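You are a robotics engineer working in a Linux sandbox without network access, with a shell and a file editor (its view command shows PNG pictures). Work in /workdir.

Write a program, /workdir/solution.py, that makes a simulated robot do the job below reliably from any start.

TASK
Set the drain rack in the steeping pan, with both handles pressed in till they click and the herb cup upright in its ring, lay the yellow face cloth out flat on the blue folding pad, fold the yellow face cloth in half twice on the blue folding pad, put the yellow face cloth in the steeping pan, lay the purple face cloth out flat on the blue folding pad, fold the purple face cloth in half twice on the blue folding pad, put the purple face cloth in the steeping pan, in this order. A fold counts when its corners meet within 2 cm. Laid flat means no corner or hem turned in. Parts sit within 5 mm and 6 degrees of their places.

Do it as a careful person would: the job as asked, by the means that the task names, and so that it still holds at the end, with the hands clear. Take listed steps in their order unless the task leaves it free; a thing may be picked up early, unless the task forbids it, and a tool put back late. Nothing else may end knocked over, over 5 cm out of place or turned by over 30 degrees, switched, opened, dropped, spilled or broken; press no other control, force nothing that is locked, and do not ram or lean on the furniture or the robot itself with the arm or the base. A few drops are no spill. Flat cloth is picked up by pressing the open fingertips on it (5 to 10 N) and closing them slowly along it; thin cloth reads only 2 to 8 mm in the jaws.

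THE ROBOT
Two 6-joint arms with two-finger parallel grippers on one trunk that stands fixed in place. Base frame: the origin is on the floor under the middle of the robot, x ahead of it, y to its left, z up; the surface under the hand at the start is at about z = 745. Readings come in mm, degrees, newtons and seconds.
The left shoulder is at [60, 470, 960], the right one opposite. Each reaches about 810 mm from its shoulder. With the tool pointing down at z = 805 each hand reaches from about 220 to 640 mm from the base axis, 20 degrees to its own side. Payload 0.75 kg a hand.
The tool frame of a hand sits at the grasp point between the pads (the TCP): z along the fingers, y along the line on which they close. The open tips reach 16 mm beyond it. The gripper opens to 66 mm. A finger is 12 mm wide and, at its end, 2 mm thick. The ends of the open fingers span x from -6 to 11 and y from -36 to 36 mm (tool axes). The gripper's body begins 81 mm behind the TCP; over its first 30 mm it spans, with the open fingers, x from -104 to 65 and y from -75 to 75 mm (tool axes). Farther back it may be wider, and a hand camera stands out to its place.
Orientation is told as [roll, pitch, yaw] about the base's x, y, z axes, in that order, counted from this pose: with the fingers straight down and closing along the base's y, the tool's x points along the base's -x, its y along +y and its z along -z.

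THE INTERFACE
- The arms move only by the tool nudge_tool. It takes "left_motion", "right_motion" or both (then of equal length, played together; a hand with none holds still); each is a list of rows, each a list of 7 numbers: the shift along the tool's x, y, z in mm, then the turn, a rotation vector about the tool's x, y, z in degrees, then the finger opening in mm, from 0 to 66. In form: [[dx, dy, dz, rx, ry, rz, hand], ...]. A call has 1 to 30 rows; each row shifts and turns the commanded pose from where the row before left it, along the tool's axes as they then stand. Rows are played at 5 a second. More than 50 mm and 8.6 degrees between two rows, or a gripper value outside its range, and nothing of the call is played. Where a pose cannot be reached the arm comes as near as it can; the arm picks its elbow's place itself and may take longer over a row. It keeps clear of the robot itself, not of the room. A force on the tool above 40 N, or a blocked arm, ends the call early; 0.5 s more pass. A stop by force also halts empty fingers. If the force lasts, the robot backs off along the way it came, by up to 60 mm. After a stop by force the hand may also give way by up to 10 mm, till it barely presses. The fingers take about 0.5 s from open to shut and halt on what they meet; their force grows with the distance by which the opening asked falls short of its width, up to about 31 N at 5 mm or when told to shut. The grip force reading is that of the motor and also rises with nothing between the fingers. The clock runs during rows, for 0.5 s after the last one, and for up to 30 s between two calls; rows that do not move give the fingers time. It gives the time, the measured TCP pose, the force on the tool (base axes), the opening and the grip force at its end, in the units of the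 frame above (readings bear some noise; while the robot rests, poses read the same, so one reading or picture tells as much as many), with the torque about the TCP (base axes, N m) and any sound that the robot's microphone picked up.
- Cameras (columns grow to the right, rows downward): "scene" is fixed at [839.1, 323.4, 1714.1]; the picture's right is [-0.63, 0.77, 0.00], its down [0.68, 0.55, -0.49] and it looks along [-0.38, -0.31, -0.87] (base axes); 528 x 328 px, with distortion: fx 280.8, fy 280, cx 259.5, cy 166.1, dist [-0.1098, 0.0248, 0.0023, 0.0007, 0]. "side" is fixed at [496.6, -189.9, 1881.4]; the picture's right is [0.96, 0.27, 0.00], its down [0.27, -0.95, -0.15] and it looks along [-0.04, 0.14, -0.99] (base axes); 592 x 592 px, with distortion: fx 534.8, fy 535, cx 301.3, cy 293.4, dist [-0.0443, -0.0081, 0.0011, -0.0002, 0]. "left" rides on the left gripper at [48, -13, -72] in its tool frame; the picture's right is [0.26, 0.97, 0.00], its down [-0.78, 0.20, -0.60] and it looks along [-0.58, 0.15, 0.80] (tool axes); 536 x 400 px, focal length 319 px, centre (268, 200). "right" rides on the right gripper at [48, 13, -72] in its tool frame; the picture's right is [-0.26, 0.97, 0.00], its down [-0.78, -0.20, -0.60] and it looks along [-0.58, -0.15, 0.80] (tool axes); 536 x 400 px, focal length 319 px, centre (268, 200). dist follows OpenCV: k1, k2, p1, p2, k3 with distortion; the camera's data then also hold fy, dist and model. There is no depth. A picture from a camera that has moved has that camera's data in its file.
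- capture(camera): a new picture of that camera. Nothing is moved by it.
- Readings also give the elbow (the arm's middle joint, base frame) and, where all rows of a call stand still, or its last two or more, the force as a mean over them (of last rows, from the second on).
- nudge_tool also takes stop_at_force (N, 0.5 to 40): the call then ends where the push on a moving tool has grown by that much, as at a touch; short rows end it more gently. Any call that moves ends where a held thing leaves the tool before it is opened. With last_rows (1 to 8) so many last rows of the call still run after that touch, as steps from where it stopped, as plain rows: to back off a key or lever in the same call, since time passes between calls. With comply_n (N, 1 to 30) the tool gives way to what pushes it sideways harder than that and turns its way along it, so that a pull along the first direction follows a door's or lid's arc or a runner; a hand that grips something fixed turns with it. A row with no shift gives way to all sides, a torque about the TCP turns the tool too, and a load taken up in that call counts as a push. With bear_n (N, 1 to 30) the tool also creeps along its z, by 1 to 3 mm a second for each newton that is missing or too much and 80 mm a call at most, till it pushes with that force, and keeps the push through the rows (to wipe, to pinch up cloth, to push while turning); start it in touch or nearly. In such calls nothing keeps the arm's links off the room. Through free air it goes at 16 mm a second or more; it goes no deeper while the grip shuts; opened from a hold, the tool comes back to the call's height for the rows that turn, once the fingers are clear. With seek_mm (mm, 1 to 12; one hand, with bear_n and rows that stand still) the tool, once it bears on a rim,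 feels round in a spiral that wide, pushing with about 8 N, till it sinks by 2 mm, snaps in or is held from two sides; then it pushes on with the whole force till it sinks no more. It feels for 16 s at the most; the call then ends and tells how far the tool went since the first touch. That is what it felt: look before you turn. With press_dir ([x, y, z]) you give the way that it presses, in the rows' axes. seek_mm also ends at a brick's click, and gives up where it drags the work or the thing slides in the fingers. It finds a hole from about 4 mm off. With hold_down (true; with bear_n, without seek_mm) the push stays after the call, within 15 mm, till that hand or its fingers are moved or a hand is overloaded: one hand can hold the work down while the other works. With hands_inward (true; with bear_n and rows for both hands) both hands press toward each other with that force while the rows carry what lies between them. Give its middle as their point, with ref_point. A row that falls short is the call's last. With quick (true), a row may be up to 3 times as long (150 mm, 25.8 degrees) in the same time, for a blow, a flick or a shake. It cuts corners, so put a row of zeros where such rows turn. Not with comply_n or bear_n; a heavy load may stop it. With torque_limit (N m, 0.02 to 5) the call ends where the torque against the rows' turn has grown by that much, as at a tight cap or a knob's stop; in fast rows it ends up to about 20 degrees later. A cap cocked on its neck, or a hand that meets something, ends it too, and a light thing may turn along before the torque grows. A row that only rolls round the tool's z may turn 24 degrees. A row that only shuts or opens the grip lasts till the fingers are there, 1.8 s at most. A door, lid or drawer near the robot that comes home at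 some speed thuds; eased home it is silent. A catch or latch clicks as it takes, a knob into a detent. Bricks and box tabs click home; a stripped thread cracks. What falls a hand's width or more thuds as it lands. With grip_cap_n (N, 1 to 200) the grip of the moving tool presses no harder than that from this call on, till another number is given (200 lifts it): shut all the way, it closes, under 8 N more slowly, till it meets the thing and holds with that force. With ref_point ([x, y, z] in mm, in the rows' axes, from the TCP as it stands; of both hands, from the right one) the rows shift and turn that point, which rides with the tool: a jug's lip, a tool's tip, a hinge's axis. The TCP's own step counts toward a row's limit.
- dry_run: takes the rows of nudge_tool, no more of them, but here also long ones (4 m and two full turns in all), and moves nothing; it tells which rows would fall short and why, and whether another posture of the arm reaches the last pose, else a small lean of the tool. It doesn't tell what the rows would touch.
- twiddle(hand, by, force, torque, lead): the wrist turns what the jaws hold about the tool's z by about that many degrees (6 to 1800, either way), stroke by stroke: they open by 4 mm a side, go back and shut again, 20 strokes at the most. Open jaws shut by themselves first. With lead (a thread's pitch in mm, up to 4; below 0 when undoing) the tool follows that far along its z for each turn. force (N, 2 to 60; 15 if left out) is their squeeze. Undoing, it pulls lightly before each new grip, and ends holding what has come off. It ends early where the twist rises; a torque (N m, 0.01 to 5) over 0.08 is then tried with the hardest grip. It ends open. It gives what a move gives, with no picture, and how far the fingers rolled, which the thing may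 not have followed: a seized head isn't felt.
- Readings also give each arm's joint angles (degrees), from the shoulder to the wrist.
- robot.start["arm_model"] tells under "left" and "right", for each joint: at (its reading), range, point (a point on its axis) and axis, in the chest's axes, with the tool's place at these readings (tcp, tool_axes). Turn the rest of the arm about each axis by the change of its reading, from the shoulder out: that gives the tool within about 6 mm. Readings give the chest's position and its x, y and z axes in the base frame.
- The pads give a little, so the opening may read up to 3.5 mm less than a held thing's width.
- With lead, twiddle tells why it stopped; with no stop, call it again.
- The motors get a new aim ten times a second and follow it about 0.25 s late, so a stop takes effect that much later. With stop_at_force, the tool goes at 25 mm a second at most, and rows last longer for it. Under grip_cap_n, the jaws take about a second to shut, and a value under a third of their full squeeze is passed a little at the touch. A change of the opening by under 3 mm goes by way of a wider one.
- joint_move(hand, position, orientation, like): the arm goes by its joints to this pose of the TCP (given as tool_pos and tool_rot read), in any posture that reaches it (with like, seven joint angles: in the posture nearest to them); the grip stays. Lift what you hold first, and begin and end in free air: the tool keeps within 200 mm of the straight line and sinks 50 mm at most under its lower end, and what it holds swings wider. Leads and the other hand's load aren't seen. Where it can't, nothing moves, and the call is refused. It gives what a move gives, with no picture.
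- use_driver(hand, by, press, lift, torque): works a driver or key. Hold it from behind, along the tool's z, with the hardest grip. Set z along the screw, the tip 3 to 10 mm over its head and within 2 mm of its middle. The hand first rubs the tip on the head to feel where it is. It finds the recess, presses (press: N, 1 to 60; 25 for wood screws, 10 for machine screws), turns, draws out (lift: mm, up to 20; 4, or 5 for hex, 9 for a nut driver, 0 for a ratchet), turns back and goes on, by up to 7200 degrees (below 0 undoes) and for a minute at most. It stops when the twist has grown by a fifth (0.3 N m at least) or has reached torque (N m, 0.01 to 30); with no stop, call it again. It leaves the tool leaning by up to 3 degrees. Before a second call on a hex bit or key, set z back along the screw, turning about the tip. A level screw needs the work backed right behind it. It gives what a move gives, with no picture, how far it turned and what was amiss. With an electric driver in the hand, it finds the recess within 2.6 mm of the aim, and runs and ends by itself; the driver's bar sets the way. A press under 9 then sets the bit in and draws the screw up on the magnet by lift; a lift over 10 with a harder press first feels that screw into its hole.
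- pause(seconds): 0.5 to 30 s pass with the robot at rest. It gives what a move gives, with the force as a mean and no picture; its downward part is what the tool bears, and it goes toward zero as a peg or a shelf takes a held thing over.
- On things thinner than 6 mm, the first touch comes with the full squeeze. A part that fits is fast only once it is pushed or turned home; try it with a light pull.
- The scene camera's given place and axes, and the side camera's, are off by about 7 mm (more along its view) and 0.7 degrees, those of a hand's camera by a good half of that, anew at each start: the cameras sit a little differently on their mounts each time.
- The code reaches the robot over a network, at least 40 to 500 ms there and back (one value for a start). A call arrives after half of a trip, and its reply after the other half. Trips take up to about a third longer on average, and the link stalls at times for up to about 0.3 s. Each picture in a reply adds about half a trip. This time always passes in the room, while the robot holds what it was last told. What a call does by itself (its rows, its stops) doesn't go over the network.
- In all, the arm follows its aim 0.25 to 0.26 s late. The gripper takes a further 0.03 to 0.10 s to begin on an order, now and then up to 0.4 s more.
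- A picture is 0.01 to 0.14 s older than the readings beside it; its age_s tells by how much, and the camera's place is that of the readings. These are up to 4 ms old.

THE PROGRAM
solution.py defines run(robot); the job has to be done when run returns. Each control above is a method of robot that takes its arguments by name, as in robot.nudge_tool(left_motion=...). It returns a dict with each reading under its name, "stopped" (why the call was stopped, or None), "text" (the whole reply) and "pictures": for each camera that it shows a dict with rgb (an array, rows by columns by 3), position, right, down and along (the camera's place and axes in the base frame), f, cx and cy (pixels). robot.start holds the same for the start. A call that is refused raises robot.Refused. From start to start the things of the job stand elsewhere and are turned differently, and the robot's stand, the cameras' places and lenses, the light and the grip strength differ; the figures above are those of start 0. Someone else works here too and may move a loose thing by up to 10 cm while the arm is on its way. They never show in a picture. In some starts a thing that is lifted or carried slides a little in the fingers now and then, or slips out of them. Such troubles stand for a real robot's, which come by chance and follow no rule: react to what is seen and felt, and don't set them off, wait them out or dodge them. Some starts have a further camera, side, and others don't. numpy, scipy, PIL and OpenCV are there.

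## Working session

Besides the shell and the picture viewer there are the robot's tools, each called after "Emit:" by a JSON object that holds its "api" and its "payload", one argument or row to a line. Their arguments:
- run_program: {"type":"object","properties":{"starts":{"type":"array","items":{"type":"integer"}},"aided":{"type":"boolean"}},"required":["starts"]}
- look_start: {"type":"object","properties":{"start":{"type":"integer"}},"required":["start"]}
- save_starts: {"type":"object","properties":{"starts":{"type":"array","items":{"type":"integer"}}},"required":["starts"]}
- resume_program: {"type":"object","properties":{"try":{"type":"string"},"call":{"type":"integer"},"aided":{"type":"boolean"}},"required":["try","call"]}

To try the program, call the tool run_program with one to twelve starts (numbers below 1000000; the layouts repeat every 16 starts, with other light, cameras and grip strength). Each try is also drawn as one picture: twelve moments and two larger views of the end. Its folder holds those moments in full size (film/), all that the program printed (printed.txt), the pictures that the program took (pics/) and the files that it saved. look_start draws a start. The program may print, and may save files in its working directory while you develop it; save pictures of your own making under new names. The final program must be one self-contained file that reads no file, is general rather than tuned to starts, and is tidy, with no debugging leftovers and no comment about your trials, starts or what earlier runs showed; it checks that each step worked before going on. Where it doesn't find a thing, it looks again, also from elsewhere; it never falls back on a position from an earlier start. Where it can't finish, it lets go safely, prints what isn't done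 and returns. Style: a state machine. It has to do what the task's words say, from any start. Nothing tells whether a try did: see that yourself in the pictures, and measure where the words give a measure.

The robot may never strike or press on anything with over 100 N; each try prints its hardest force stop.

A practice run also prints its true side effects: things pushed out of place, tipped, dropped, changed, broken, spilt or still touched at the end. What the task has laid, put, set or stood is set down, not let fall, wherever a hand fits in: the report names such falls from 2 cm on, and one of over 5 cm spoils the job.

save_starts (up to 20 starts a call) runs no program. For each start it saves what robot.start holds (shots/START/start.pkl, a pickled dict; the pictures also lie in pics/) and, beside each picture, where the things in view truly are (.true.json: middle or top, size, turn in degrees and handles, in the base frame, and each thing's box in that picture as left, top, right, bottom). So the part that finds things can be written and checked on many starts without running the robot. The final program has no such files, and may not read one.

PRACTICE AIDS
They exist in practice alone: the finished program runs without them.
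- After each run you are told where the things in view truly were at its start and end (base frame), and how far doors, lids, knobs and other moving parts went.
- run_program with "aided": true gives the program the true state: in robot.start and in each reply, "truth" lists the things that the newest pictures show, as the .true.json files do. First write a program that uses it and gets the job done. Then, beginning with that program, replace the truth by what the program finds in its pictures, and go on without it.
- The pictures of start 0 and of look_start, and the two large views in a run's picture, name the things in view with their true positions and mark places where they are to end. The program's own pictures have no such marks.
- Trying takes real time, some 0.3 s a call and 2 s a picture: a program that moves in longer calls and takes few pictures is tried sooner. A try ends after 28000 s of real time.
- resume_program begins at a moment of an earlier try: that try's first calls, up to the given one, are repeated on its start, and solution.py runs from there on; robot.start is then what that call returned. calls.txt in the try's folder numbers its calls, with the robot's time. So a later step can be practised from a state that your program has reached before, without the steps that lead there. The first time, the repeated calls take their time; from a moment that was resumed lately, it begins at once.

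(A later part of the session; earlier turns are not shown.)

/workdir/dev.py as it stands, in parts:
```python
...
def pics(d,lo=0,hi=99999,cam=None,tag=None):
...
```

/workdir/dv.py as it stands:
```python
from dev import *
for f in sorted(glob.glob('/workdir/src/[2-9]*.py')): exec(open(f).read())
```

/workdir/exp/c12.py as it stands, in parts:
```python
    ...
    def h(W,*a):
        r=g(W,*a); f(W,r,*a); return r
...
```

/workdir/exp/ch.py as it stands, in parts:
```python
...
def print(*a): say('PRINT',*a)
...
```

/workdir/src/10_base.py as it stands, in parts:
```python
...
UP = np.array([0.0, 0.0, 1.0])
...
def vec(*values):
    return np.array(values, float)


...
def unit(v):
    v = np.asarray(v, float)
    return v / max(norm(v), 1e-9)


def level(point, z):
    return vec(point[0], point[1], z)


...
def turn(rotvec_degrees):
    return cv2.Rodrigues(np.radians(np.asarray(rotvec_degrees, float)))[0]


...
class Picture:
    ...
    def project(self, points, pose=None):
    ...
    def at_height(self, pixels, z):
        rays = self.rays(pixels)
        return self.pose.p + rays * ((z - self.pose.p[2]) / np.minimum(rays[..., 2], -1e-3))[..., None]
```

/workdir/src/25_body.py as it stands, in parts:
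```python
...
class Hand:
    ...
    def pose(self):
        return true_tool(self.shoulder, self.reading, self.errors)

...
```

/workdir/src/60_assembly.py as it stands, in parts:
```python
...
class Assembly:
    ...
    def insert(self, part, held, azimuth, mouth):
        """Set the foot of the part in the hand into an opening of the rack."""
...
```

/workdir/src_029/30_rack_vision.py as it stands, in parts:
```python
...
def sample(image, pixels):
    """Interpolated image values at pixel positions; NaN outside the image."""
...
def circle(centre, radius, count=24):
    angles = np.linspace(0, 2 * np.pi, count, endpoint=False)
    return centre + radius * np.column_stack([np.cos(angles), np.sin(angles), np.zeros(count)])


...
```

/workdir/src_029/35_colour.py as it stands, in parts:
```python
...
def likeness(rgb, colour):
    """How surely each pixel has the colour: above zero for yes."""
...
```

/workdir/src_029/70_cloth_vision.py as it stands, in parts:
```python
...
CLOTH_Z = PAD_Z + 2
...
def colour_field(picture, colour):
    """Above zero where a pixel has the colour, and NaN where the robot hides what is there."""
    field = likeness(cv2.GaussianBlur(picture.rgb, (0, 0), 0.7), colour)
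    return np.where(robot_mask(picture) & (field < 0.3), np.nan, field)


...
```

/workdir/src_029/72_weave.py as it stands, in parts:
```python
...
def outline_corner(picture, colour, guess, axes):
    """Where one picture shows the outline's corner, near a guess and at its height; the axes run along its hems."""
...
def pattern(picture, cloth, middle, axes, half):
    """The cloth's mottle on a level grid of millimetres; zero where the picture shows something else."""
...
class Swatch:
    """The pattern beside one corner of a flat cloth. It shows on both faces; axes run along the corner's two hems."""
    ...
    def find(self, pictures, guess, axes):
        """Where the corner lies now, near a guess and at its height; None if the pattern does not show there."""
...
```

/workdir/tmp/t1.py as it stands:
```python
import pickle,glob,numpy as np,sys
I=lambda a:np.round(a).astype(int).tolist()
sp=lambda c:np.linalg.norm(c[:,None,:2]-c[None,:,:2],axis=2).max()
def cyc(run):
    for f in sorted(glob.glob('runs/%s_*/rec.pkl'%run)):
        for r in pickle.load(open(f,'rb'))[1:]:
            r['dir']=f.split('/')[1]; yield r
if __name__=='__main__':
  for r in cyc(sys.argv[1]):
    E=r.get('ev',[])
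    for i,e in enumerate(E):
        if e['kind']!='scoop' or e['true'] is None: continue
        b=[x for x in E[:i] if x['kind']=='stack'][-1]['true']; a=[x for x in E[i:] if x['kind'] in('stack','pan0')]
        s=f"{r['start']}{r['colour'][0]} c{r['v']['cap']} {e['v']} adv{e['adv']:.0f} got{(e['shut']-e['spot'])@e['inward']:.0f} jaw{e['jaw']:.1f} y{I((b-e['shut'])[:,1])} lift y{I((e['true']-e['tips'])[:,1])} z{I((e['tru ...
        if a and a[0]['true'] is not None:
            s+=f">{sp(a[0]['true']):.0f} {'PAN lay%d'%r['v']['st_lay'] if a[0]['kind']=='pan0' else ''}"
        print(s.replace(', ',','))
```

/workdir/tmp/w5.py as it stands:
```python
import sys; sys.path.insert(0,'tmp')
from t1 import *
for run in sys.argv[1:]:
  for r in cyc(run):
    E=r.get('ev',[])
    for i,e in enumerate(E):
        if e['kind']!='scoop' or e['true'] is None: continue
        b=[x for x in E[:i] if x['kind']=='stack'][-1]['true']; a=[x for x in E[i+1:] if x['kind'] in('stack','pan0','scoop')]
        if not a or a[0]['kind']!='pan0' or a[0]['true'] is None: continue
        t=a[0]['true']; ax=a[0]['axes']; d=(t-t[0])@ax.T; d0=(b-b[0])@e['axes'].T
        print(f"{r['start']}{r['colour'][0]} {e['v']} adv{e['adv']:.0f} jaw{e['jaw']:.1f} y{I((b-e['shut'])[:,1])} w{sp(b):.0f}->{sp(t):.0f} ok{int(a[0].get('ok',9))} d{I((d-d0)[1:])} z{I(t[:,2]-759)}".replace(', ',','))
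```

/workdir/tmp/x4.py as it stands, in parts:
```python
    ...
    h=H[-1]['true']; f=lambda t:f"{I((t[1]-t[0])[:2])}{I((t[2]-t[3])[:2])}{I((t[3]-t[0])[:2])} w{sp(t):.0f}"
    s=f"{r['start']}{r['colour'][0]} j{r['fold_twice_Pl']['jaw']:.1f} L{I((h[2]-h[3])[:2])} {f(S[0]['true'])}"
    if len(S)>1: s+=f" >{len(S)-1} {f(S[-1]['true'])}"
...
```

View /workdir/tmp/a.png

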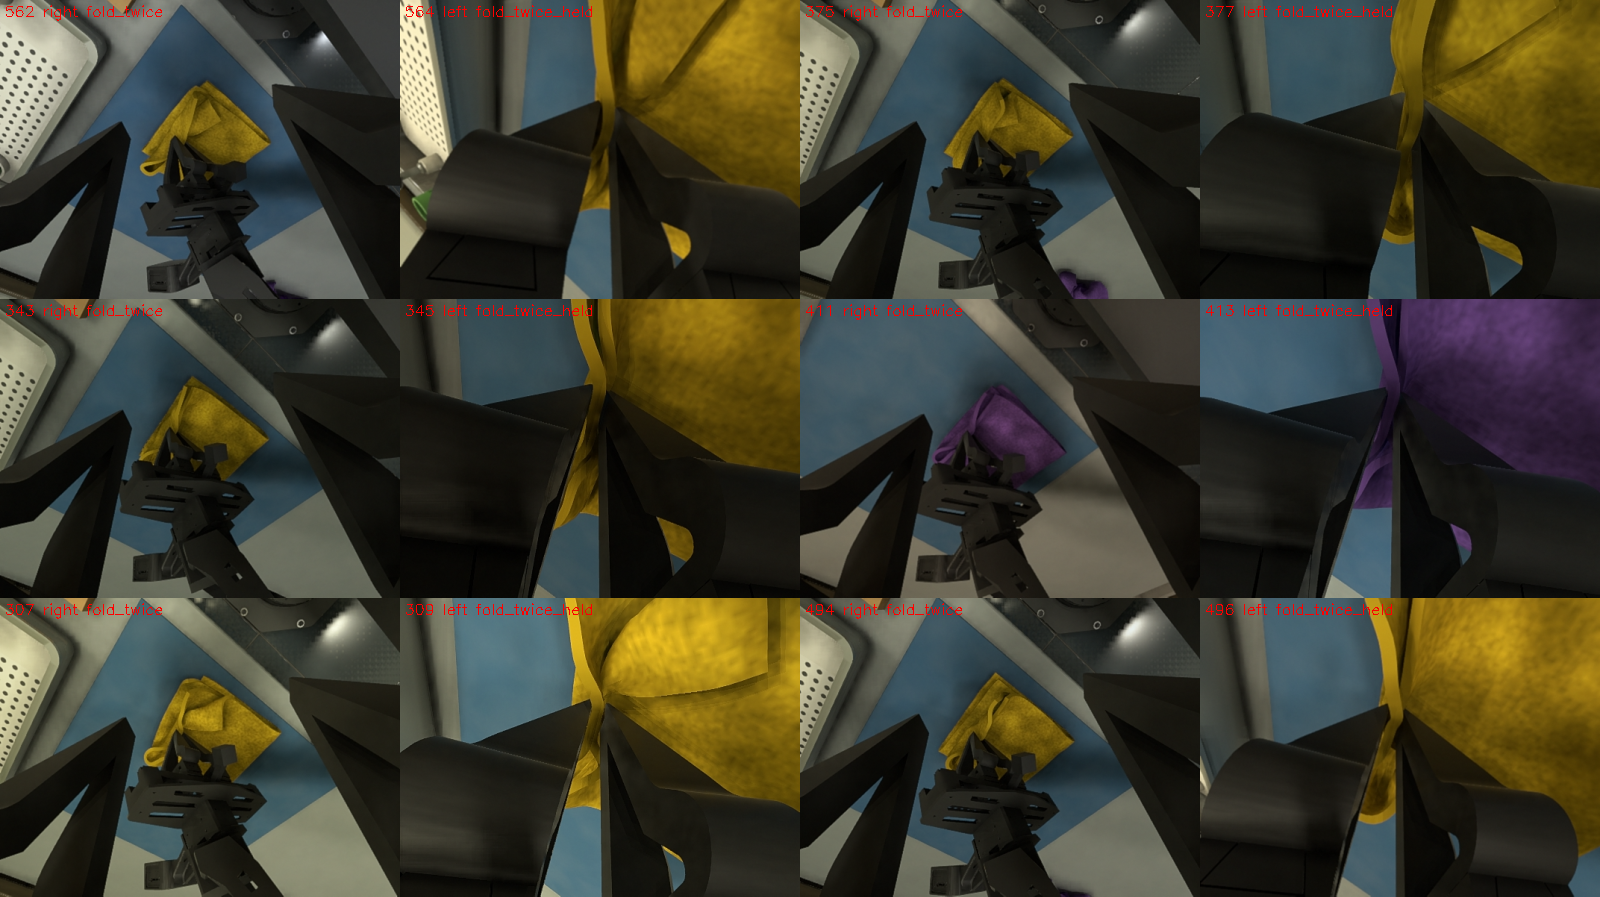

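```bash
cd /workdir; ./py tmp/w5.py 034 029; cat > tmp/x6.py <<'E'
import sys; sys.path.insert(0,'tmp')
from t1 import *
from dv import *
def edge(p,Bf,axes,z,xs):
    f=colour_field(p,col); ys=np.arange(200,90,-.5); out=[]
    for x in xs:
        v=sample(f,p.project(level(Bf,z)+x*axes[0]+ys[:,None]*axes[1]))
        k=np.argmax(ndimage.minimum_filter1d(np.nan_to_num(v),5,origin=-2)>0)
        out.append(ys[k] if k>4 and v[k-4]<0 else np.nan)
    return np.array(out)
R=[]
for r in cyc('034'):
    E=r.get('ev',[]); H=[e for e in E if e['kind']=='held']; S=[e for e in E if e['kind']=='stack']
    if not H or not S or S[0]['true'] is None: continue
    col=r['colour']; n=H[-1]['n']; p=pics(r['dir'],n-6,n,['right'])[-1]; t=S[0]['true']; ax=H[-1]['axes']; m=[e for e in E if e['kind']=='mid'][-1]
    w=edge(p,t[0],ax,749+16,[15,30,45,60,75]); d=ax@(t[3]-t[0]); d2=ax@(t[2]-t[1])
    print(r['start'],col[0],r['fold_twice_Pl']['jaw'],w.round(0),I(d),I(d2),'eBf',I(ax@(m['est'][0]-t[0])),'cam',I(p.pose.p-t[0]))
    R.append([np.nanmedian(w[:3]),d[1],d2[1]])
R=np.array(R); R=R[~np.isnan(R).any(1)]
for k in(1,2):
    c=np.polyfit(R[:,0],R[:,k],1); print(c,(R[:,k]-np.polyval(c,R[:,0])).std(),R[:,k].std())
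k=R[:,1:].mean(1); c=np.polyfit(R[:,0],k,1); print(c,(k-np.polyval(c,R[:,0])).std())
E
timeout 200 ./py tmp/x6.py
```

```text
109y (1,18,18,7) adv5 jaw14.2 y[-34,-40,-51,-41] w17->18 ok1 d[[-8,4],[-5,1],[-14,2]] z[2,7,11,14]
111y (1,23,23,0) adv4 jaw10.9 y[-27,-35,-41,-36] w15->24 ok1 d[[-3,-7],[-5,-10],[-8,-11]] z[3,7,6,19]
112y (1,18,33,0) adv3 jaw10.6 y[-28,-27,-42,-27] w17->22 ok1 d[[-11,-2],[-11,-5],[-12,1]] z[2,9,2,12]
114y (1,23,23,0) adv4 jaw13.1 y[-36,-38,-49,-31] w19->22 ok1 d[[-11,-5],[-11,-7],[-15,-5]] z[2,7,11,15]
115y (1,23,23,0) adv1 jaw9.0 y[-32,-31,-47,-28] w20->23 ok1 d[[-13,-4],[-11,-7],[-17,-7]] z[2,7,8,22]
115p (0,18,33,0) adv14 jaw12.4 y[-28,-37,-45,-29] w20->19 ok1 d[[0,0],[-1,1],[-5,-3]] z[38,41,47,51]
115p (1,18,18,0) adv1 jaw11.8 y[-30,-33,-44,-27] w18->26 ok1 d[[0,-8],[-4,-11],[-9,-9]] z[2,5,2,8]
100y (26,3.5,10.0,0.4) adv1 jaw11.7 y[-18,-28,-29,-18] w13->35 ok0 d[[2,-16],[3,-24],[-2,-24]] z[2,2,4,16]
101y (16,3.5,10.0,0.4) adv0 jaw10.4 y[-6,-34,-32,-27] w31->34 ok1 d[[-9,4],[-5,-7],[-5,-12]] z[2,2,5,14]
102y (21,3.5,10.0,0.4) adv0 jaw9.6 y[-13,-8,-23,-9] w15->20 ok1 d[[1,-8],[-1,-6],[-7,-9]] z[4,6,5,16]
102p (21,3.5,10.0,0.4) adv0 jaw9.9 y[-20,-25,-21,-22] w12->9 ok1 d[[-4,-2],[-7,-8],[-8,-6]] z[22,25,35,44]
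103y (26,3.5,10.0,0.4) adv3 jaw9.7 y[-25,-34,-31,-20] w16->18 ok1 d[[-1,-3],[1,-9],[0,-8]] z[2,9,11,19]
107y (16,3.5,10.0,0.4) adv0 jaw15.8 y[4,-37,-31,-34] w47->95 ok0 d[[26,-40],[26,-49],[27,-48]] z[2,2,5,11]
96y (21,3.5,10.0,0.4) adv0 jaw8.9 y[1,-17,-22,-21] w24->94 ok0 d[[38,-66],[37,-65],[36,-66]] z[6,2,10,16]
108 y 5.4 [nan nan nan nan nan] [10, -24] [4, -24] eBf [1, -3] cam [-62, -59, 296]
109 y 5.2 [132.  nan  nan  nan  nan] [-1, -7] [-1, -11] eBf [1, 0] cam [-66, -52, 294]
109 p 5.1 [122.  nan  nan  nan  nan] [4, -20] [-1, -30] eBf [0, -2] cam [-56, -52, 290]
110 y 4.1 [nan nan nan nan nan] [-1, -14] [-1, -19] eBf [5, -10] cam [-59, -45, 289]
110 y 5.3 [118.  nan  nan  nan  nan] [5, -25] [0, -31] eBf [3, -2] cam [-66, -52, 296]
111 y 5.3 [nan nan nan nan nan] [8, -9] [-4, -6] eBf [4, 3] cam [-67, -51, 286]
112 y 4.5 [126.  nan  nan  nan  nan] [2, -10] [-7, -21] eBf [3, -3] cam [-70, -53, 295]
112 y 4.3 [134. 132.  nan  nan  nan] [0, 1] [-8, -15] eBf [3, -1] cam [-72, -39, 300]
112 p 5.4 [125. 126.  nan  nan  nan] [14, -13] [13, -18] eBf [-1, -4] cam [-71, -45, 301]
112 p 4.2 [nan nan nan nan nan] [3, -2] [0, -22] eBf [-3, 2] cam [-67, -41, 298]
112 p 4.4 [122. 122.  nan  nan  nan] [15, -20] [11, -22] eBf [0, -1] cam [-70, -52, 299]
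114 y 4.5 [nan nan nan nan nan] [-30, 17] [-27, -8] eBf [-2, 4] cam [-64, -58, 295]
114 y 4.9 [nan nan nan nan nan] [-4, 1] [-7, -14] eBf [-1, -1] cam [-62, -67, 297]
114 y 4.3 [nan nan nan nan nan] [6, 5] [2, -11] eBf [0, 2] cam [-61, -54, 294]
115 y 4.8 [nan nan nan nan nan] [0, 4] [-1, -16] eBf [2, 3] cam [-63, -40, 301]
115 p 4.9 [133. 131.  nan  nan  nan] [5, -1] [2, -8] eBf [1, -6] cam [-68, -59, 293]
115 p 4.7 [nan nan nan nan nan] [3, 3] [-5, -11] eBf [0, 0] cam [-54, -51, 302]
116 y 4.6 [131.  nan  nan  nan  nan] [12, -1] [6, -15] eBf [-2, 1] cam [-65, -61, 302]
117 y 4.9 [124. 123.  nan  nan  nan] [1, -18] [1, -6] eBf [0, -7] cam [-64, -47, 294]
117 y 4.9 [126.  nan  nan  nan  nan] [4, -8] [-2, -19] eBf [2, -1] cam [-67, -48, 290]
118 y 4.5 [134. 132.  nan  nan  nan] [-1, 9] [2, -23] eBf [-2, -1] cam [-70, -44, 296]
119 y 5.0 [137.  nan  nan  nan  nan] [-1, 6] [3, -22] eBf [-3, 4] cam [-67, -34, 294]
119 y 4.7 [128.  nan  nan  nan  nan] [3, -11] [8, -23] eBf [1, 4] cam [-68, -37, 293]
[   1.81 -240.2 ] 3.162027323191344 9.945000219035
[  0.54 -87.33] 6.527232514267312 7.096328733944627
[   1.17 -163.77] 3.2769917899558587/workdir/tmp/x6.py:18: RuntimeWarning: All-NaN slice encountered
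  R.append([np.nanmedian(w[:3]),d[1],d2[1]])
```

```bash
cd /workdir; cat > tmp/x7.py <<'E'
import sys; sys.path.insert(0,'tmp')
from t1 import *
from dv import *
def raw(p,col): return likeness(cv2.GaussianBlur(p.rgb,(0,0),0.7),col)
def edge(p,Bf,axes,z,xs):
    f=raw(p,col); b=raw(p,'blue'); ys=np.arange(200,90,-.5); out=[]
    for x in xs:
        px=p.project(level(Bf,z)+x*axes[0]+ys[:,None]*axes[1]); v=sample(f,px)
        k=np.argmax(ndimage.minimum_filter1d(np.nan_to_num(v),5,origin=-2)>0)
        out.append(ys[k] if k>8 and sample(b,px)[k-8]>0 else np.nan)
    return np.array(out)
R=[]
for r in cyc('034'):
    E=r.get('ev',[]); H=[e for e in E if e['kind']=='held']; S=[e for e in E if e['kind']=='stack']
    if not H or not S or S[0]['true'] is None: continue
    col=r['colour']; n=H[-1]['n']; p=pics(r['dir'],n-6,n,['right'])[-1]; pl=pics(r['dir'],n,n+5,['left'])[0]; t=S[0]['true']; ax=H[-1]['axes']; m=[e for e in E if e['kind']=='mid'][-1]
    F=[e for e in E if e['kind']=='flat'][0]; FP=pics(r['dir'],r['looks'][0]['n'][0],F['n'],['left','right']); flat=F['est']
    fa=np.array([unit(flat[2]-flat[3]),unit(flat[0]-flat[3])])
    w=edge(p,t[0],ax,749+16,[15,25,35,45]); d=ax@(t[3]-t[0])
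    s=f"{r['start']}{col[0]} j{r['fold_twice_Pl']['jaw']} W{np.nanmedian(w):.0f} d{I(d)}"; row=[np.nanmedian(w),*d]
    for inset in((28,80),(28,95)):
        inset=vec(*inset); pats=[]
        for q in FP:
            seen=outline_corner(q,col,flat[3],fa)
            if seen is not None:
                a=pattern(q,colour_field(q,col),seen+inset@fa,fa,34)[10:-10,10:-10]
                if (a!=0).mean()>.8: pats.append(a)
        best=(0,); mid=level(H[-1]['aim'],749+24)+inset@ax
        for ang in range(-12,13,2):
            tu=ax@turn(UP*ang).T; ar=pattern(p,raw(p,col),mid,tu,64)
            for k,a in enumerate(pats):
                _,sc,_,at=cv2.minMaxLoc(cv2.matchTemplate(ar,a,cv2.TM_CCORR_NORMED))
                if sc>best[0]: best=(sc,ang,k,mid+(vec(*at)-40)@tu)
        e=ax@(best[3]-inset@ax-t[3]); s+=f" | {len(pats)}:{best[2]} {best[0]:.2f} a{best[1]} e{I(e)}"; row+=[best[0],best[1],*e]
    print(s.replace(', ',',')); R.append(row)
np.save('tmp/x7.npy',R)
E
timeout 500 ./py tmp/x7.py
```

```text
108y j5.4 W119 d[10,-24] | 2:0 0.28 a8 e[-17,47] | 2:0 0.54 a0 e[-7,0]
109y j5.2 W132 d[-1,-7] | 1:0 0.60 a2 e[-5,0] | 1:0 0.54 a0 e[-6,0]
109p j5.1 W122 d[4,-20] | 2:0 0.62 a-2 e[-5,-4] | 2:0 0.70 a-2 e[-5,-4]
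110y j4.1 W120 d[-1,-14] | 2:0 0.64 a-2 e[0,-2] | 1:0 0.54 a-4 e[1,-2]
110y j5.3 W118 d[5,-25] | 1:0 0.33 a-2 e[-10,-2] | 1:0 0.57 a0 e[-9,-2]
111y j5.3 W127 d[8,-9] | 2:0 0.32 a2 e[-10,0] | 1:0 0.29 a-2 e[-9,1]
112y j4.5 W124 d[2,-10] | 1:0 0.84 a0 e[-1,-2] | 1:0 0.77 a-2 e[0,-2]
112y j4.3 W132 d[0,1] | 1:0 0.74 a-2 e[-5,-2] | 1:0 0.63 a-4 e[-4,-2]
112p j5.4 W126 d[14,-13] | 1:0 0.42 a6 e[-14,2] | 1:0 0.33 a4 e[-15,2]
112p j4.2 W130 d[3,-2] | 2:1 0.60 a0 e[-10,-2] | 2:1 0.50 a-4 e[-9,0]
112p j4.4 W122 d[15,-20] | 1:0 0.25 a-12 e[-25,31] | 1:0 0.46 a0 e[-18,-1]
114y j4.5 W140 d[-30,17] | 3:2 0.40 a-12 e[13,-7] | 3:2 0.25 a-12 e[16,-8]
114y j4.9 Wnan d[-4,1] | 2:1 0.62 a-8 e[0,-4] | 2:0 0.52 a-10 e[1,-3]
114y j4.3 W136 d[6,5] | 2:0 0.70 a-2 e[-7,-1] | 2:0 0.63 a-4 e[-6,-1]
115y j4.8 W134 d[0,4] | 1:0 0.61 a-2 e[0,-1] | 1:0 0.46 a-4 e[1,0]
115p j4.9 W132 d[5,-1] | 1:0 0.73 a0 e[-6,0] | 1:0 0.64 a-2 e[-6,0]
115p j4.7 W134 d[3,3] | 2:1 0.53 a-8 e[-2,-3] | 2:0 0.28 a-8 e[2,0]
116y j4.6 Wnan d[12,-1] | 3:0 0.50 a2 e[-13,-2] | 3:1 0.62 a-2 e[-13,-5]
117y j4.9 W123 d[1,-18] | 2:1 0.33 a0 e[-2,-2] | 2:0 0.52 a-2 e[0,1]
117y j4.9 W126 d[4,-8] | 2:0 0.64 a2 e[-9,-1] | 1:0 0.68 a0 e[-9,-1]
118y j4.5 W133 d[-1,9] | 2:0 0.62 a-8 e[1,-7] | 1:0 0.62 a-8 e[3,-6]
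119y j5.0 W136 d[-1,6] | 2:0 0.66 a0 e[-5,2] | 2:1 0.55 a0 e[-8,2]
119y j4.7 W128 d[3,-11] | 2:0 0.74 a2 e[-12,3] | 2:0 0.77 a-2 e[-13,3]/workdir/tmp/x7.py:20: RuntimeWarning: All-NaN slice encountered
  s=f"{r['start']}{col[0]} j{r['fold_twice_Pl']['jaw']} W{np.nanmedian(w):.0f} d{I(d)}"; row=[np.nanmedian(w),*d]
```

```bash
cd /workdir; cat > tmp/x8.py <<'E'
import sys; sys.path.insert(0,'tmp')
from t1 import *
np.set_printoptions(precision=1,suppress=True,linewidth=200)
A={'flat':[],'hem0':[],'hem':[],'mid':[],'stack':[]}
for r in cyc('034'):
    E=r.get('ev',[]); first=True
    for i,e in enumerate(E):
        if e['kind'] in('flat','hem','mid','stack') and e['true'] is not None:
            k=e['kind']
            if k=='hem':
                if e['r'] is None or any(x['kind']=='mid' for x in E[:i]): continue
                if first: k='hem0'
                first=False
            A[k].append(np.r_[((e['est']-e['true'])@e['axes'].T).ravel(),((e['true'][[1,2]]-e['true'][[0,3]])@e['axes'].T).ravel()])
        if e['kind']=='scoop' and e['true'] is not None:
            b=[x for x in E[:i] if x['kind']=='stack'][-1]['true']; a=[x for x in E[i+1:] if x['kind']=='pan0']
            ax=np.vstack([e['axes'],[0,0,1]]); h=np.array(r['stow_held']['own_corners'] if isinstance(r['stow_held'],dict) else r['stow_held'])
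            print(r['start'],e['v'],'\n  before',I((b-e['shut'])@ax.T),'\n  lift',I((e['true']-e['tips'])@ax.T))
            if a:
                ax=np.vstack([a[0]['axes'],[0,0,1]]); tp=r['stow_Er']['tips']
                print('  held',I((h[r['ix']]-r['off']-tp)@ax.T),'\n  pan',I((a[0]['true']-tp)@ax.T))
for k,v in A.items():
    v=np.array(v); print(k,len(v),'\n med',np.median(v,0),'\n mad',1.48*np.median(abs(v-np.median(v,0)),0))
E
timeout 100 ./py tmp/x8.py | sed 's/, /,/g'
```

```text
109 (1,18,18,7) 
  before [[-36,-33,-9],[-31,-39,-4],[-33,-50,2],[-37,-40,6]] 
  lift [[-10,-24,-2],[-11,-35,8],[-14,-46,18],[-19,-34,17]]
  held [[-8,-21,-7],[-12,-32,4],[-15,-47,15],[-17,-31,12]] 
  pan [[-16,-39,-18],[-19,-41,-13],[-18,-55,-9],[-32,-44,-6]]
111 (1,23,23,0) 
  before [[-29,-26,-4],[-21,-34,-2],[-25,-40,2],[-22,-35,10]] 
  lift [[-13,-12,-8],[-12,-34,19],[-19,-39,26],[-11,-34,38]]
  held [[-15,-3,-11],[-19,-29,19],[-23,-37,28],[-16,-34,36]] 
  pan [[-39,-13,-16],[-34,-29,-12],[-40,-37,-13],[-40,-33,0]]
112 (1,18,33,0) 
  before [[-32,-26,-3],[-18,-26,0],[-26,-40,0],[-32,-25,6]] 
  lift [[-13,-22,-1],[-11,-23,24],[-16,-36,36],[-19,-17,49]]
  held [[-14,-18,-6],[-20,-18,19],[-25,-38,29],[-35,-18,42]] 
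  pan [[-45,-15,-19],[-42,-17,-12],[-49,-34,-19],[-57,-14,-9]]
114 (1,23,23,0) 
  before [[-31,-35,-3],[-22,-38,0],[-20,-49,5],[-25,-30,10]] 
  lift [[-11,-29,-2],[-19,-35,5],[-16,-46,13],[-12,-31,25]]
  held [[-13,-20,0],[-17,-19,13],[-19,-36,20],[-18,-20,25]] 
  pan [[-29,-20,-18],[-31,-27,-13],[-29,-41,-9],[-38,-20,-5]]
115 (1,23,23,0) 
  before [[-28,-31,-9],[-20,-30,-3],[-22,-46,0],[-28,-27,13]] 
  lift [[-10,-21,2],[-11,-27,13],[-11,-43,20],[-10,-20,39]]
  held [[-12,-21,1],[-13,-26,14],[-15,-45,17],[-11,-26,39]] 
  pan [[-28,-22,-18],[-33,-25,-13],[-32,-44,-12],[-45,-25,2]]
115 (0,18,33,0) 
  before [[-46,-29,0],[-37,-38,-2],[-35,-46,2],[-41,-30,7]] 
  lift [[-43,-25,3],[-35,-23,6],[-35,-24,14],[-44,-14,33]]
  held [[-38,-29,-6],[-36,-23,0],[-35,-26,7],[-43,-23,27]] 
  pan [[-41,-33,-9],[-32,-42,-6],[-31,-49,0],[-40,-37,4]]
115 (1,18,18,0) 
  before [[-34,-28,-7],[-21,-32,-1],[-26,-42,2],[-31,-25,8]] 
  lift [[-15,-19,-4],[-9,-29,17],[-10,-40,34],[-19,-20,44]]
  held [[-14,-16,-6],[-14,-28,15],[-17,-42,28],[-21,-21,45]] 
  pan [[-41,-2,-42],[-28,-14,-39],[-37,-28,-42],[-47,-8,-36]]
flat 37 
 med [ -3.   -1.3  -0.8  -0.   -0.4  -0.   -1.7   0.8 274.6  -2.1 273.9   4.7] 
 mad [1.8 1.5 1.  1.3 1.9 1.8 2.  1.  2.1 4.1 2.3 6. ]
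hem0 36 
 med [ -1.4  -0.3  -3.1  -2.5  -2.3   0.2  -2.   -0.7  15.1 -12.2  10.7 -16.7] 
 mad [2.1 2.3 2.9 2.1 3.3 2.3 2.7 1.6 7.9 3.6 7.  4.2]
hem 173 
 med [  0.8   0.6  -2.6  -1.8  -1.4  -0.7  -0.7  -1.8  10.   -9.1   4.  -12. ] 
 mad [1.7 3.1 2.9 2.2 2.6 2.4 2.2 1.9 3.4 4.2 4.5 4.3]
mid 23 
 med [-0.7 -1.1 -3.5 -1.6 -1.6  3.2 -3.1  7.9 10.8 -1.7  4.  -7.1] 
 mad [1.9 2.8 1.7 2.8 3.1 9.9 5.3 8.3 3.1 5.2 3.3 7.2]
stack 23 
 med [  2.4  -0.9  -0.8  -4.6  -3.8   1.5  -3.3  -1.5   9.   -4.    6.1 -15.4] 
 mad [2.3 3.  2.5 1.9 3.  1.4 1.3 1.7 2.6 4.7 2.9 5.6]
```

```bash
cd /workdir; cat > tmp/x9.py <<'E'
import sys; sys.path.insert(0,'tmp')
from t1 import *
from dv import *
T=[]
def tile(p,c,ax,marks,z=753):
    g=np.arange(-35,45,.4); px=p.project(level(c,z)+np.dstack(np.meshgrid(g,g))[...,::-1]@ax)
    im=np.nan_to_num(sample(p.rgb,px)); im=np.clip(im*230/np.percentile(im,98),0,255).astype(np.uint8)[...,::-1].copy()
    for m,col in marks:
        q=p.at_height(p.project(m[None]),z)[0]; u=(ax@(q-c)+35)/.4; cv2.circle(im,(int(u[1]),int(u[0])),3,col,1)
    return im
for r in cyc('034'):
    E=r.get('ev',[]); M=[i for i,e in enumerate(E) if e['kind']=='mid']
    if not M or len(T)>=24: continue
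    m=E[M[0]]; h=[e for e in E[:M[0]] if e['kind']=='hem'][-1]
    for e in(h,m):
        p=pics(r['dir'],e['n']-3,e['n'],['right'])[-1]
        T.append(tile(p,e['true'][0],e['axes'],[(e['true'][0],(0,0,255)),(e['true'][1],(0,255,0)),(e['est'][0],(255,0,255)),(e['est'][1],(255,255,255))]))
cv2.imwrite('tmp/a.png',np.vstack([np.hstack(T[i:i+6]) for i in range(0,24,6)]))
E
timeout 200 ./py tmp/x9.py
```

```text
(no output)
```

View /workdir/tmp/a.png

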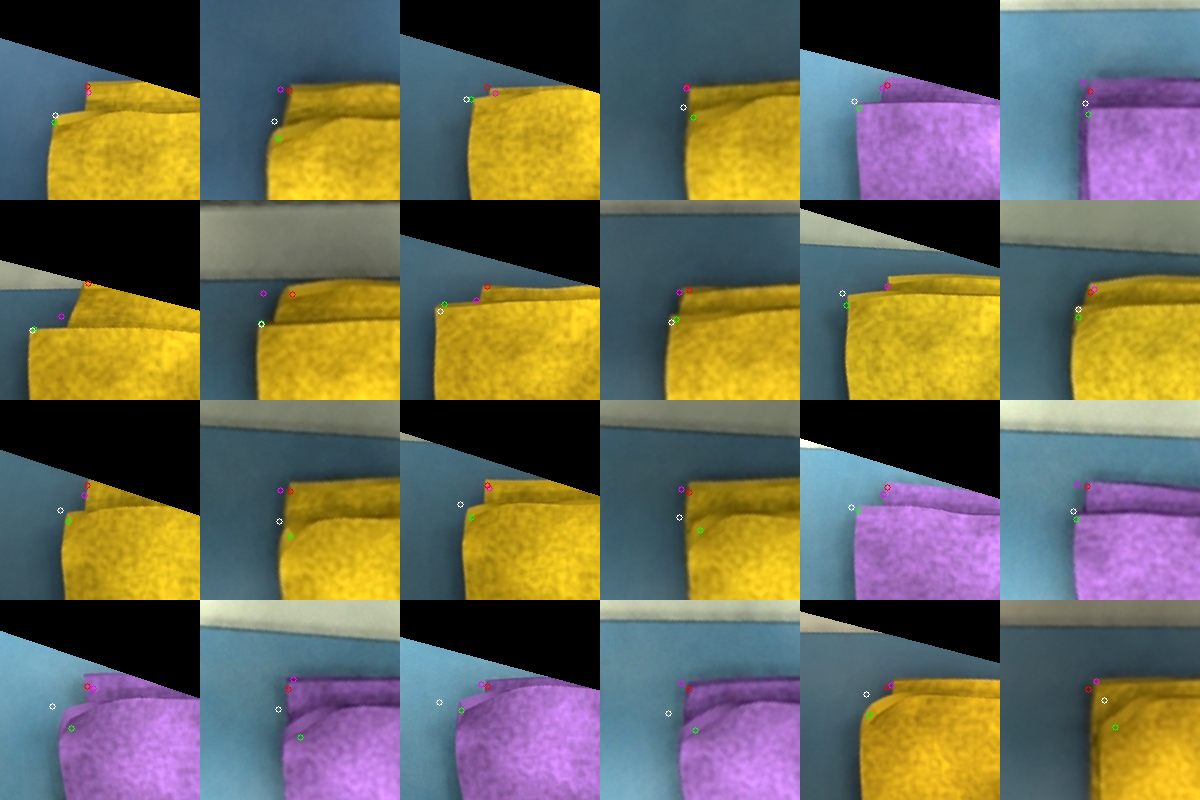

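```bash
cd /workdir; cat > tmp/x10.py <<'E'
import sys; sys.path.insert(0,'tmp')
from t1 import *
from dv import *
import warnings; warnings.simplefilter('ignore')
np.set_printoptions(precision=1,suppress=True,linewidth=200)
def hem_offsets(picture, field, starts, inward):
    across = np.arange(-36, 36, 0.5)
    values = sample(field, picture.project(starts[:, None] + across[:, None] * inward))
    first = np.argmax(ndimage.minimum_filter1d(np.nan_to_num(values), 5, origin=-2) > 0, 1)
    return across[first[(first > 4) & (values[np.arange(len(starts)), first - 4] < 0)]]
def low(picture,col,guess,upper,axes):
    field=colour_field(picture,col); guess=level(guess,CLOTH_Z+2)
    shadow=picture.at_height(picture.project(upper[None]),guess[2])[0]
    for _ in range(2):
        o=hem_offsets(picture,field,guess+np.arange(6,20,3.)[:,None]*axes[1],axes[0])
        if len(o)<3: return None
        guess=guess+axes[0]*np.median(o); gap=axes[0]@(shadow-guess)
        o=hem_offsets(picture,field,guess+(np.clip(gap/2,2,4)+vec(-.5,0,.5))[:,None]*axes[0],axes[1])
        if len(o)<2: return None
        guess=guess+axes[1]*np.median(o)
    return guess,gap
D=[]
for r in cyc('034'):
    E=r.get('ev',[]); col=r['colour']; seen_mid=False
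    for i,e in enumerate(E):
        if e['kind'] not in('hem','mid') or e['true'] is None or (e['kind']=='hem' and e['r'] is None): continue
        n=e['n']; ax=e['axes']
        for side,u,l,a in(('right',1,0,ax),('left',2,3,ax*[[1],[-1]])):
            if e['kind']=='mid' and side=='left': continue
            P=pics(r['dir'],n-(1 if e['kind']=='mid' else 5),n,[side])[::-1][:2]
            for k,p in enumerate(P):
                o=low(p,col,e['est'][l],e['est'][u],a)
                D.append([e['kind']=='mid',side=='left',k,*(a@(p.pose.p-e['true'][l])),p.pose.p[2]-749,*((*(a@(o[0]-e['true'][l])),o[1]) if o else [np.nan]*3),*(a@(e['true'][u]-e['true'][l])),e['true'][l][2],e['true'][u][2]])
D=np.array(D,float); np.save('tmp/x10.npy',D)
for m,s,k in((1,0,0),(0,0,0),(0,0,1),(0,1,0),(0,1,1)):
    d=D[(D[:,0]==m)&(D[:,1]==s)&(D[:,2]==k)]; print(m,s,k,len(d),'nan',np.isnan(d[:,6]).sum(),'cam',np.median(d[:,3:6],0),'z',np.percentile(d[:,11],[50,90]),np.percentile(d[:,12],[10,50,90]))
    for lo,hi in((-99,1),(1,3),(3,5),(5,8),(8,99)):
        x=d[(d[:,8]>lo)&(d[:,8]<=hi)]
        if len(x): print('   gap',lo,hi,len(x),x[:,6:8].mean(0),x[:,6:8].std(0),'true xgap',x[:,9].mean().round(1),x[:,9].std().round(1))
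E
timeout 500 ./py tmp/x10.py
```

```text
1 0 0 23 nan 0 cam [-68.3 -49.2 301.8] z [756.  760.8] [760. 764. 770.]
   gap 3 5 2 [-1.7  0.6] [0.9 1.6] true xgap 3.0 1.0
   gap 5 8 3 [-1.7  1.6] [1.  1.5] true xgap 8.0 2.1
   gap 8 99 18 [-1.8  0.2] [1.2 0.9] true xgap 11.7 2.5
0 0 0 209 nan 48 cam [ 18.   -1.3 213.1] z [756. 761.] [759. 765. 770.]
   gap -99 1 1 [ 14.7 -33.2] [0. 0.] true xgap 20.6 0.0
   gap 1 3 8 [-0.3 -8.4] [4.9 9.3] true xgap 6.0 5.1
   gap 3 5 13 [-0.7 -2.6] [1.5 4.2] true xgap 6.6 2.4
   gap 5 8 56 [-1.3 -1.1] [1.6 2. ] true xgap 8.5 2.3
   gap 8 99 83 [-2.5 -0.1] [1.7 0.9] true xgap 10.7 2.6
0 0 1 209 nan 0 cam [-94.8 -68.6 274. ] z [756. 761.] [759. 765. 770.]
   gap 1 3 1 [-5.3 -4.3] [0. 0.] true xgap -5.1 0.0
   gap 3 5 4 [ 1.4 -4.3] [3.5 7.8] true xgap 6.3 2.9
   gap 5 8 17 [ 0.6 -3.5] [4.4 9.3] true xgap 8.4 3.7
   gap 8 99 187 [-1.2  0.2] [1.5 1.2] true xgap 12.0 5.4
0 1 0 209 nan 6 cam [ 14.5  24.1 214.7] z [756. 761.] [760. 764. 770.]
   gap -99 1 41 [-7.3  6.6] [10.4 10.3] true xgap -6.8 12.1
   gap 1 3 37 [-1.1  1.2] [2.1 1.8] true xgap 2.8 2.6
   gap 3 5 49 [-1.4  0.7] [2.1 1.7] true xgap 4.9 3.2
   gap 5 8 43 [-2.   0.7] [3.1 2.6] true xgap 5.9 3.6
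   gap 8 99 33 [-1.2 -0.2] [1.7 1.1] true xgap 11.7 4.2
0 1 1 209 nan 0 cam [-84.1 -37.6 295.2] z [756. 761.] [760. 764. 770.]
   gap -99 1 23 [-10.2  10.3] [12.  12.3] true xgap -13.2 12.2
   gap 1 3 16 [-1.3  2. ] [1.7 1.3] true xgap 1.1 5.4
   gap 3 5 18 [-0.8  1.7] [2.1 1.6] true xgap 1.8 2.7
   gap 5 8 80 [-1.1  1.2] [2.7 1.6] true xgap 4.5 3.4
   gap 8 99 72 [-0.4  0.6] [1.8 1. ] true xgap 10.2 6.3
```

```bash
cd /workdir; cat > tmp/x11.py <<'E'
import sys; sys.path.insert(0,'tmp')
from t1 import *
from dv import *
np.set_printoptions(precision=1,suppress=True,linewidth=200)
D=[]
for r in cyc('034'):
    E=r.get('ev',[]); col=r['colour']; F=[e for e in E if e['kind']=='flat']
    if not F: continue
    F=F[0]; FP=pics(r['dir'],r['looks'][0]['n'][0],F['n'],['left','right']); flat=F['est']
    SW={k:Swatch(FP,col,flat[k],np.array([unit(flat[j]-flat[k]) for j in(k^1,3-k)])) for k in(1,2)}
    for e in [e for e in E if e['kind']=='hem' and e['true'] is not None and e['r'] is not None][:3]:
        n=e['n']; ax=e['axes']
        for side,u,l,a in(('right',1,0,ax),('left',2,3,ax*[[1],[-1]])):
            row=[side=='left',e['true'][u][2],*(a@(e['true'][u]-e['true'][l]))]
            for p in pics(r['dir'],n-5,n,[side])[-2:]:
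                f=SW[u].find([p],e['est'][u],a); row+=[SW[u].score,*(a@(f-e['true'][u]))] if f is not None else [np.nan]*3
            D.append(row)
D=np.array(D,float); np.save('tmp/x11.npy',D)
for s in(0,1):
    d=D[D[:,0]==s]; print(s,len(d),np.isnan(d).sum(0)); d=d[~np.isnan(d).any(1)]; print(np.median(d,0)[1:],'\n',1.48*np.median(abs(d-np.median(d,0)),0)[1:],'\n',d.std(0)[1:]); print('diff',(d[:,5:7]-d[:,8:10]).std(0),np.corrcoef(d[:,[1,2,3,5,6,8,9]].T)[:3,3:].round(1).tolist())
E
timeout 550 ./py tmp/x11.py
```

```text
0 95 [0 0 0 0 2 2 2 0 0 0]
[763.   12.6 -11.    0.5  -3.3  -2.2   0.5  -3.1  -2. ] 
 [5.9 4.5 3.8 0.1 3.  2.1 0.1 2.6 2.2] 
 [4.2 6.6 4.5 0.1 2.9 2.7 0.1 2.6 2.5]
diff [1.1 1.2] [[-0.5, -0.4, -0.5, -0.5], [-0.0, -0.3, -0.1, -0.2], [-0.1, -0.1, -0.2, -0.1]]
1 95 [ 0  0  0  0 15 15 15  3  3  3]
[764.    5.8  14.4   0.5  -1.6  -0.2   0.6  -1.4   0.2] 
 [4.4 6.2 4.  0.1 2.4 2.1 0.1 2.6 2.3] 
 [ 3.7 11.8  5.2  0.1  6.7  5.1  0.1  2.8  2.6]
diff [5.4 4.2] [[-0.3, -0.3, -0.2, -0.0], [-0.1, -0.0, 0.1, 0.4], [-0.1, -0.2, -0.3, -0.5]]
```

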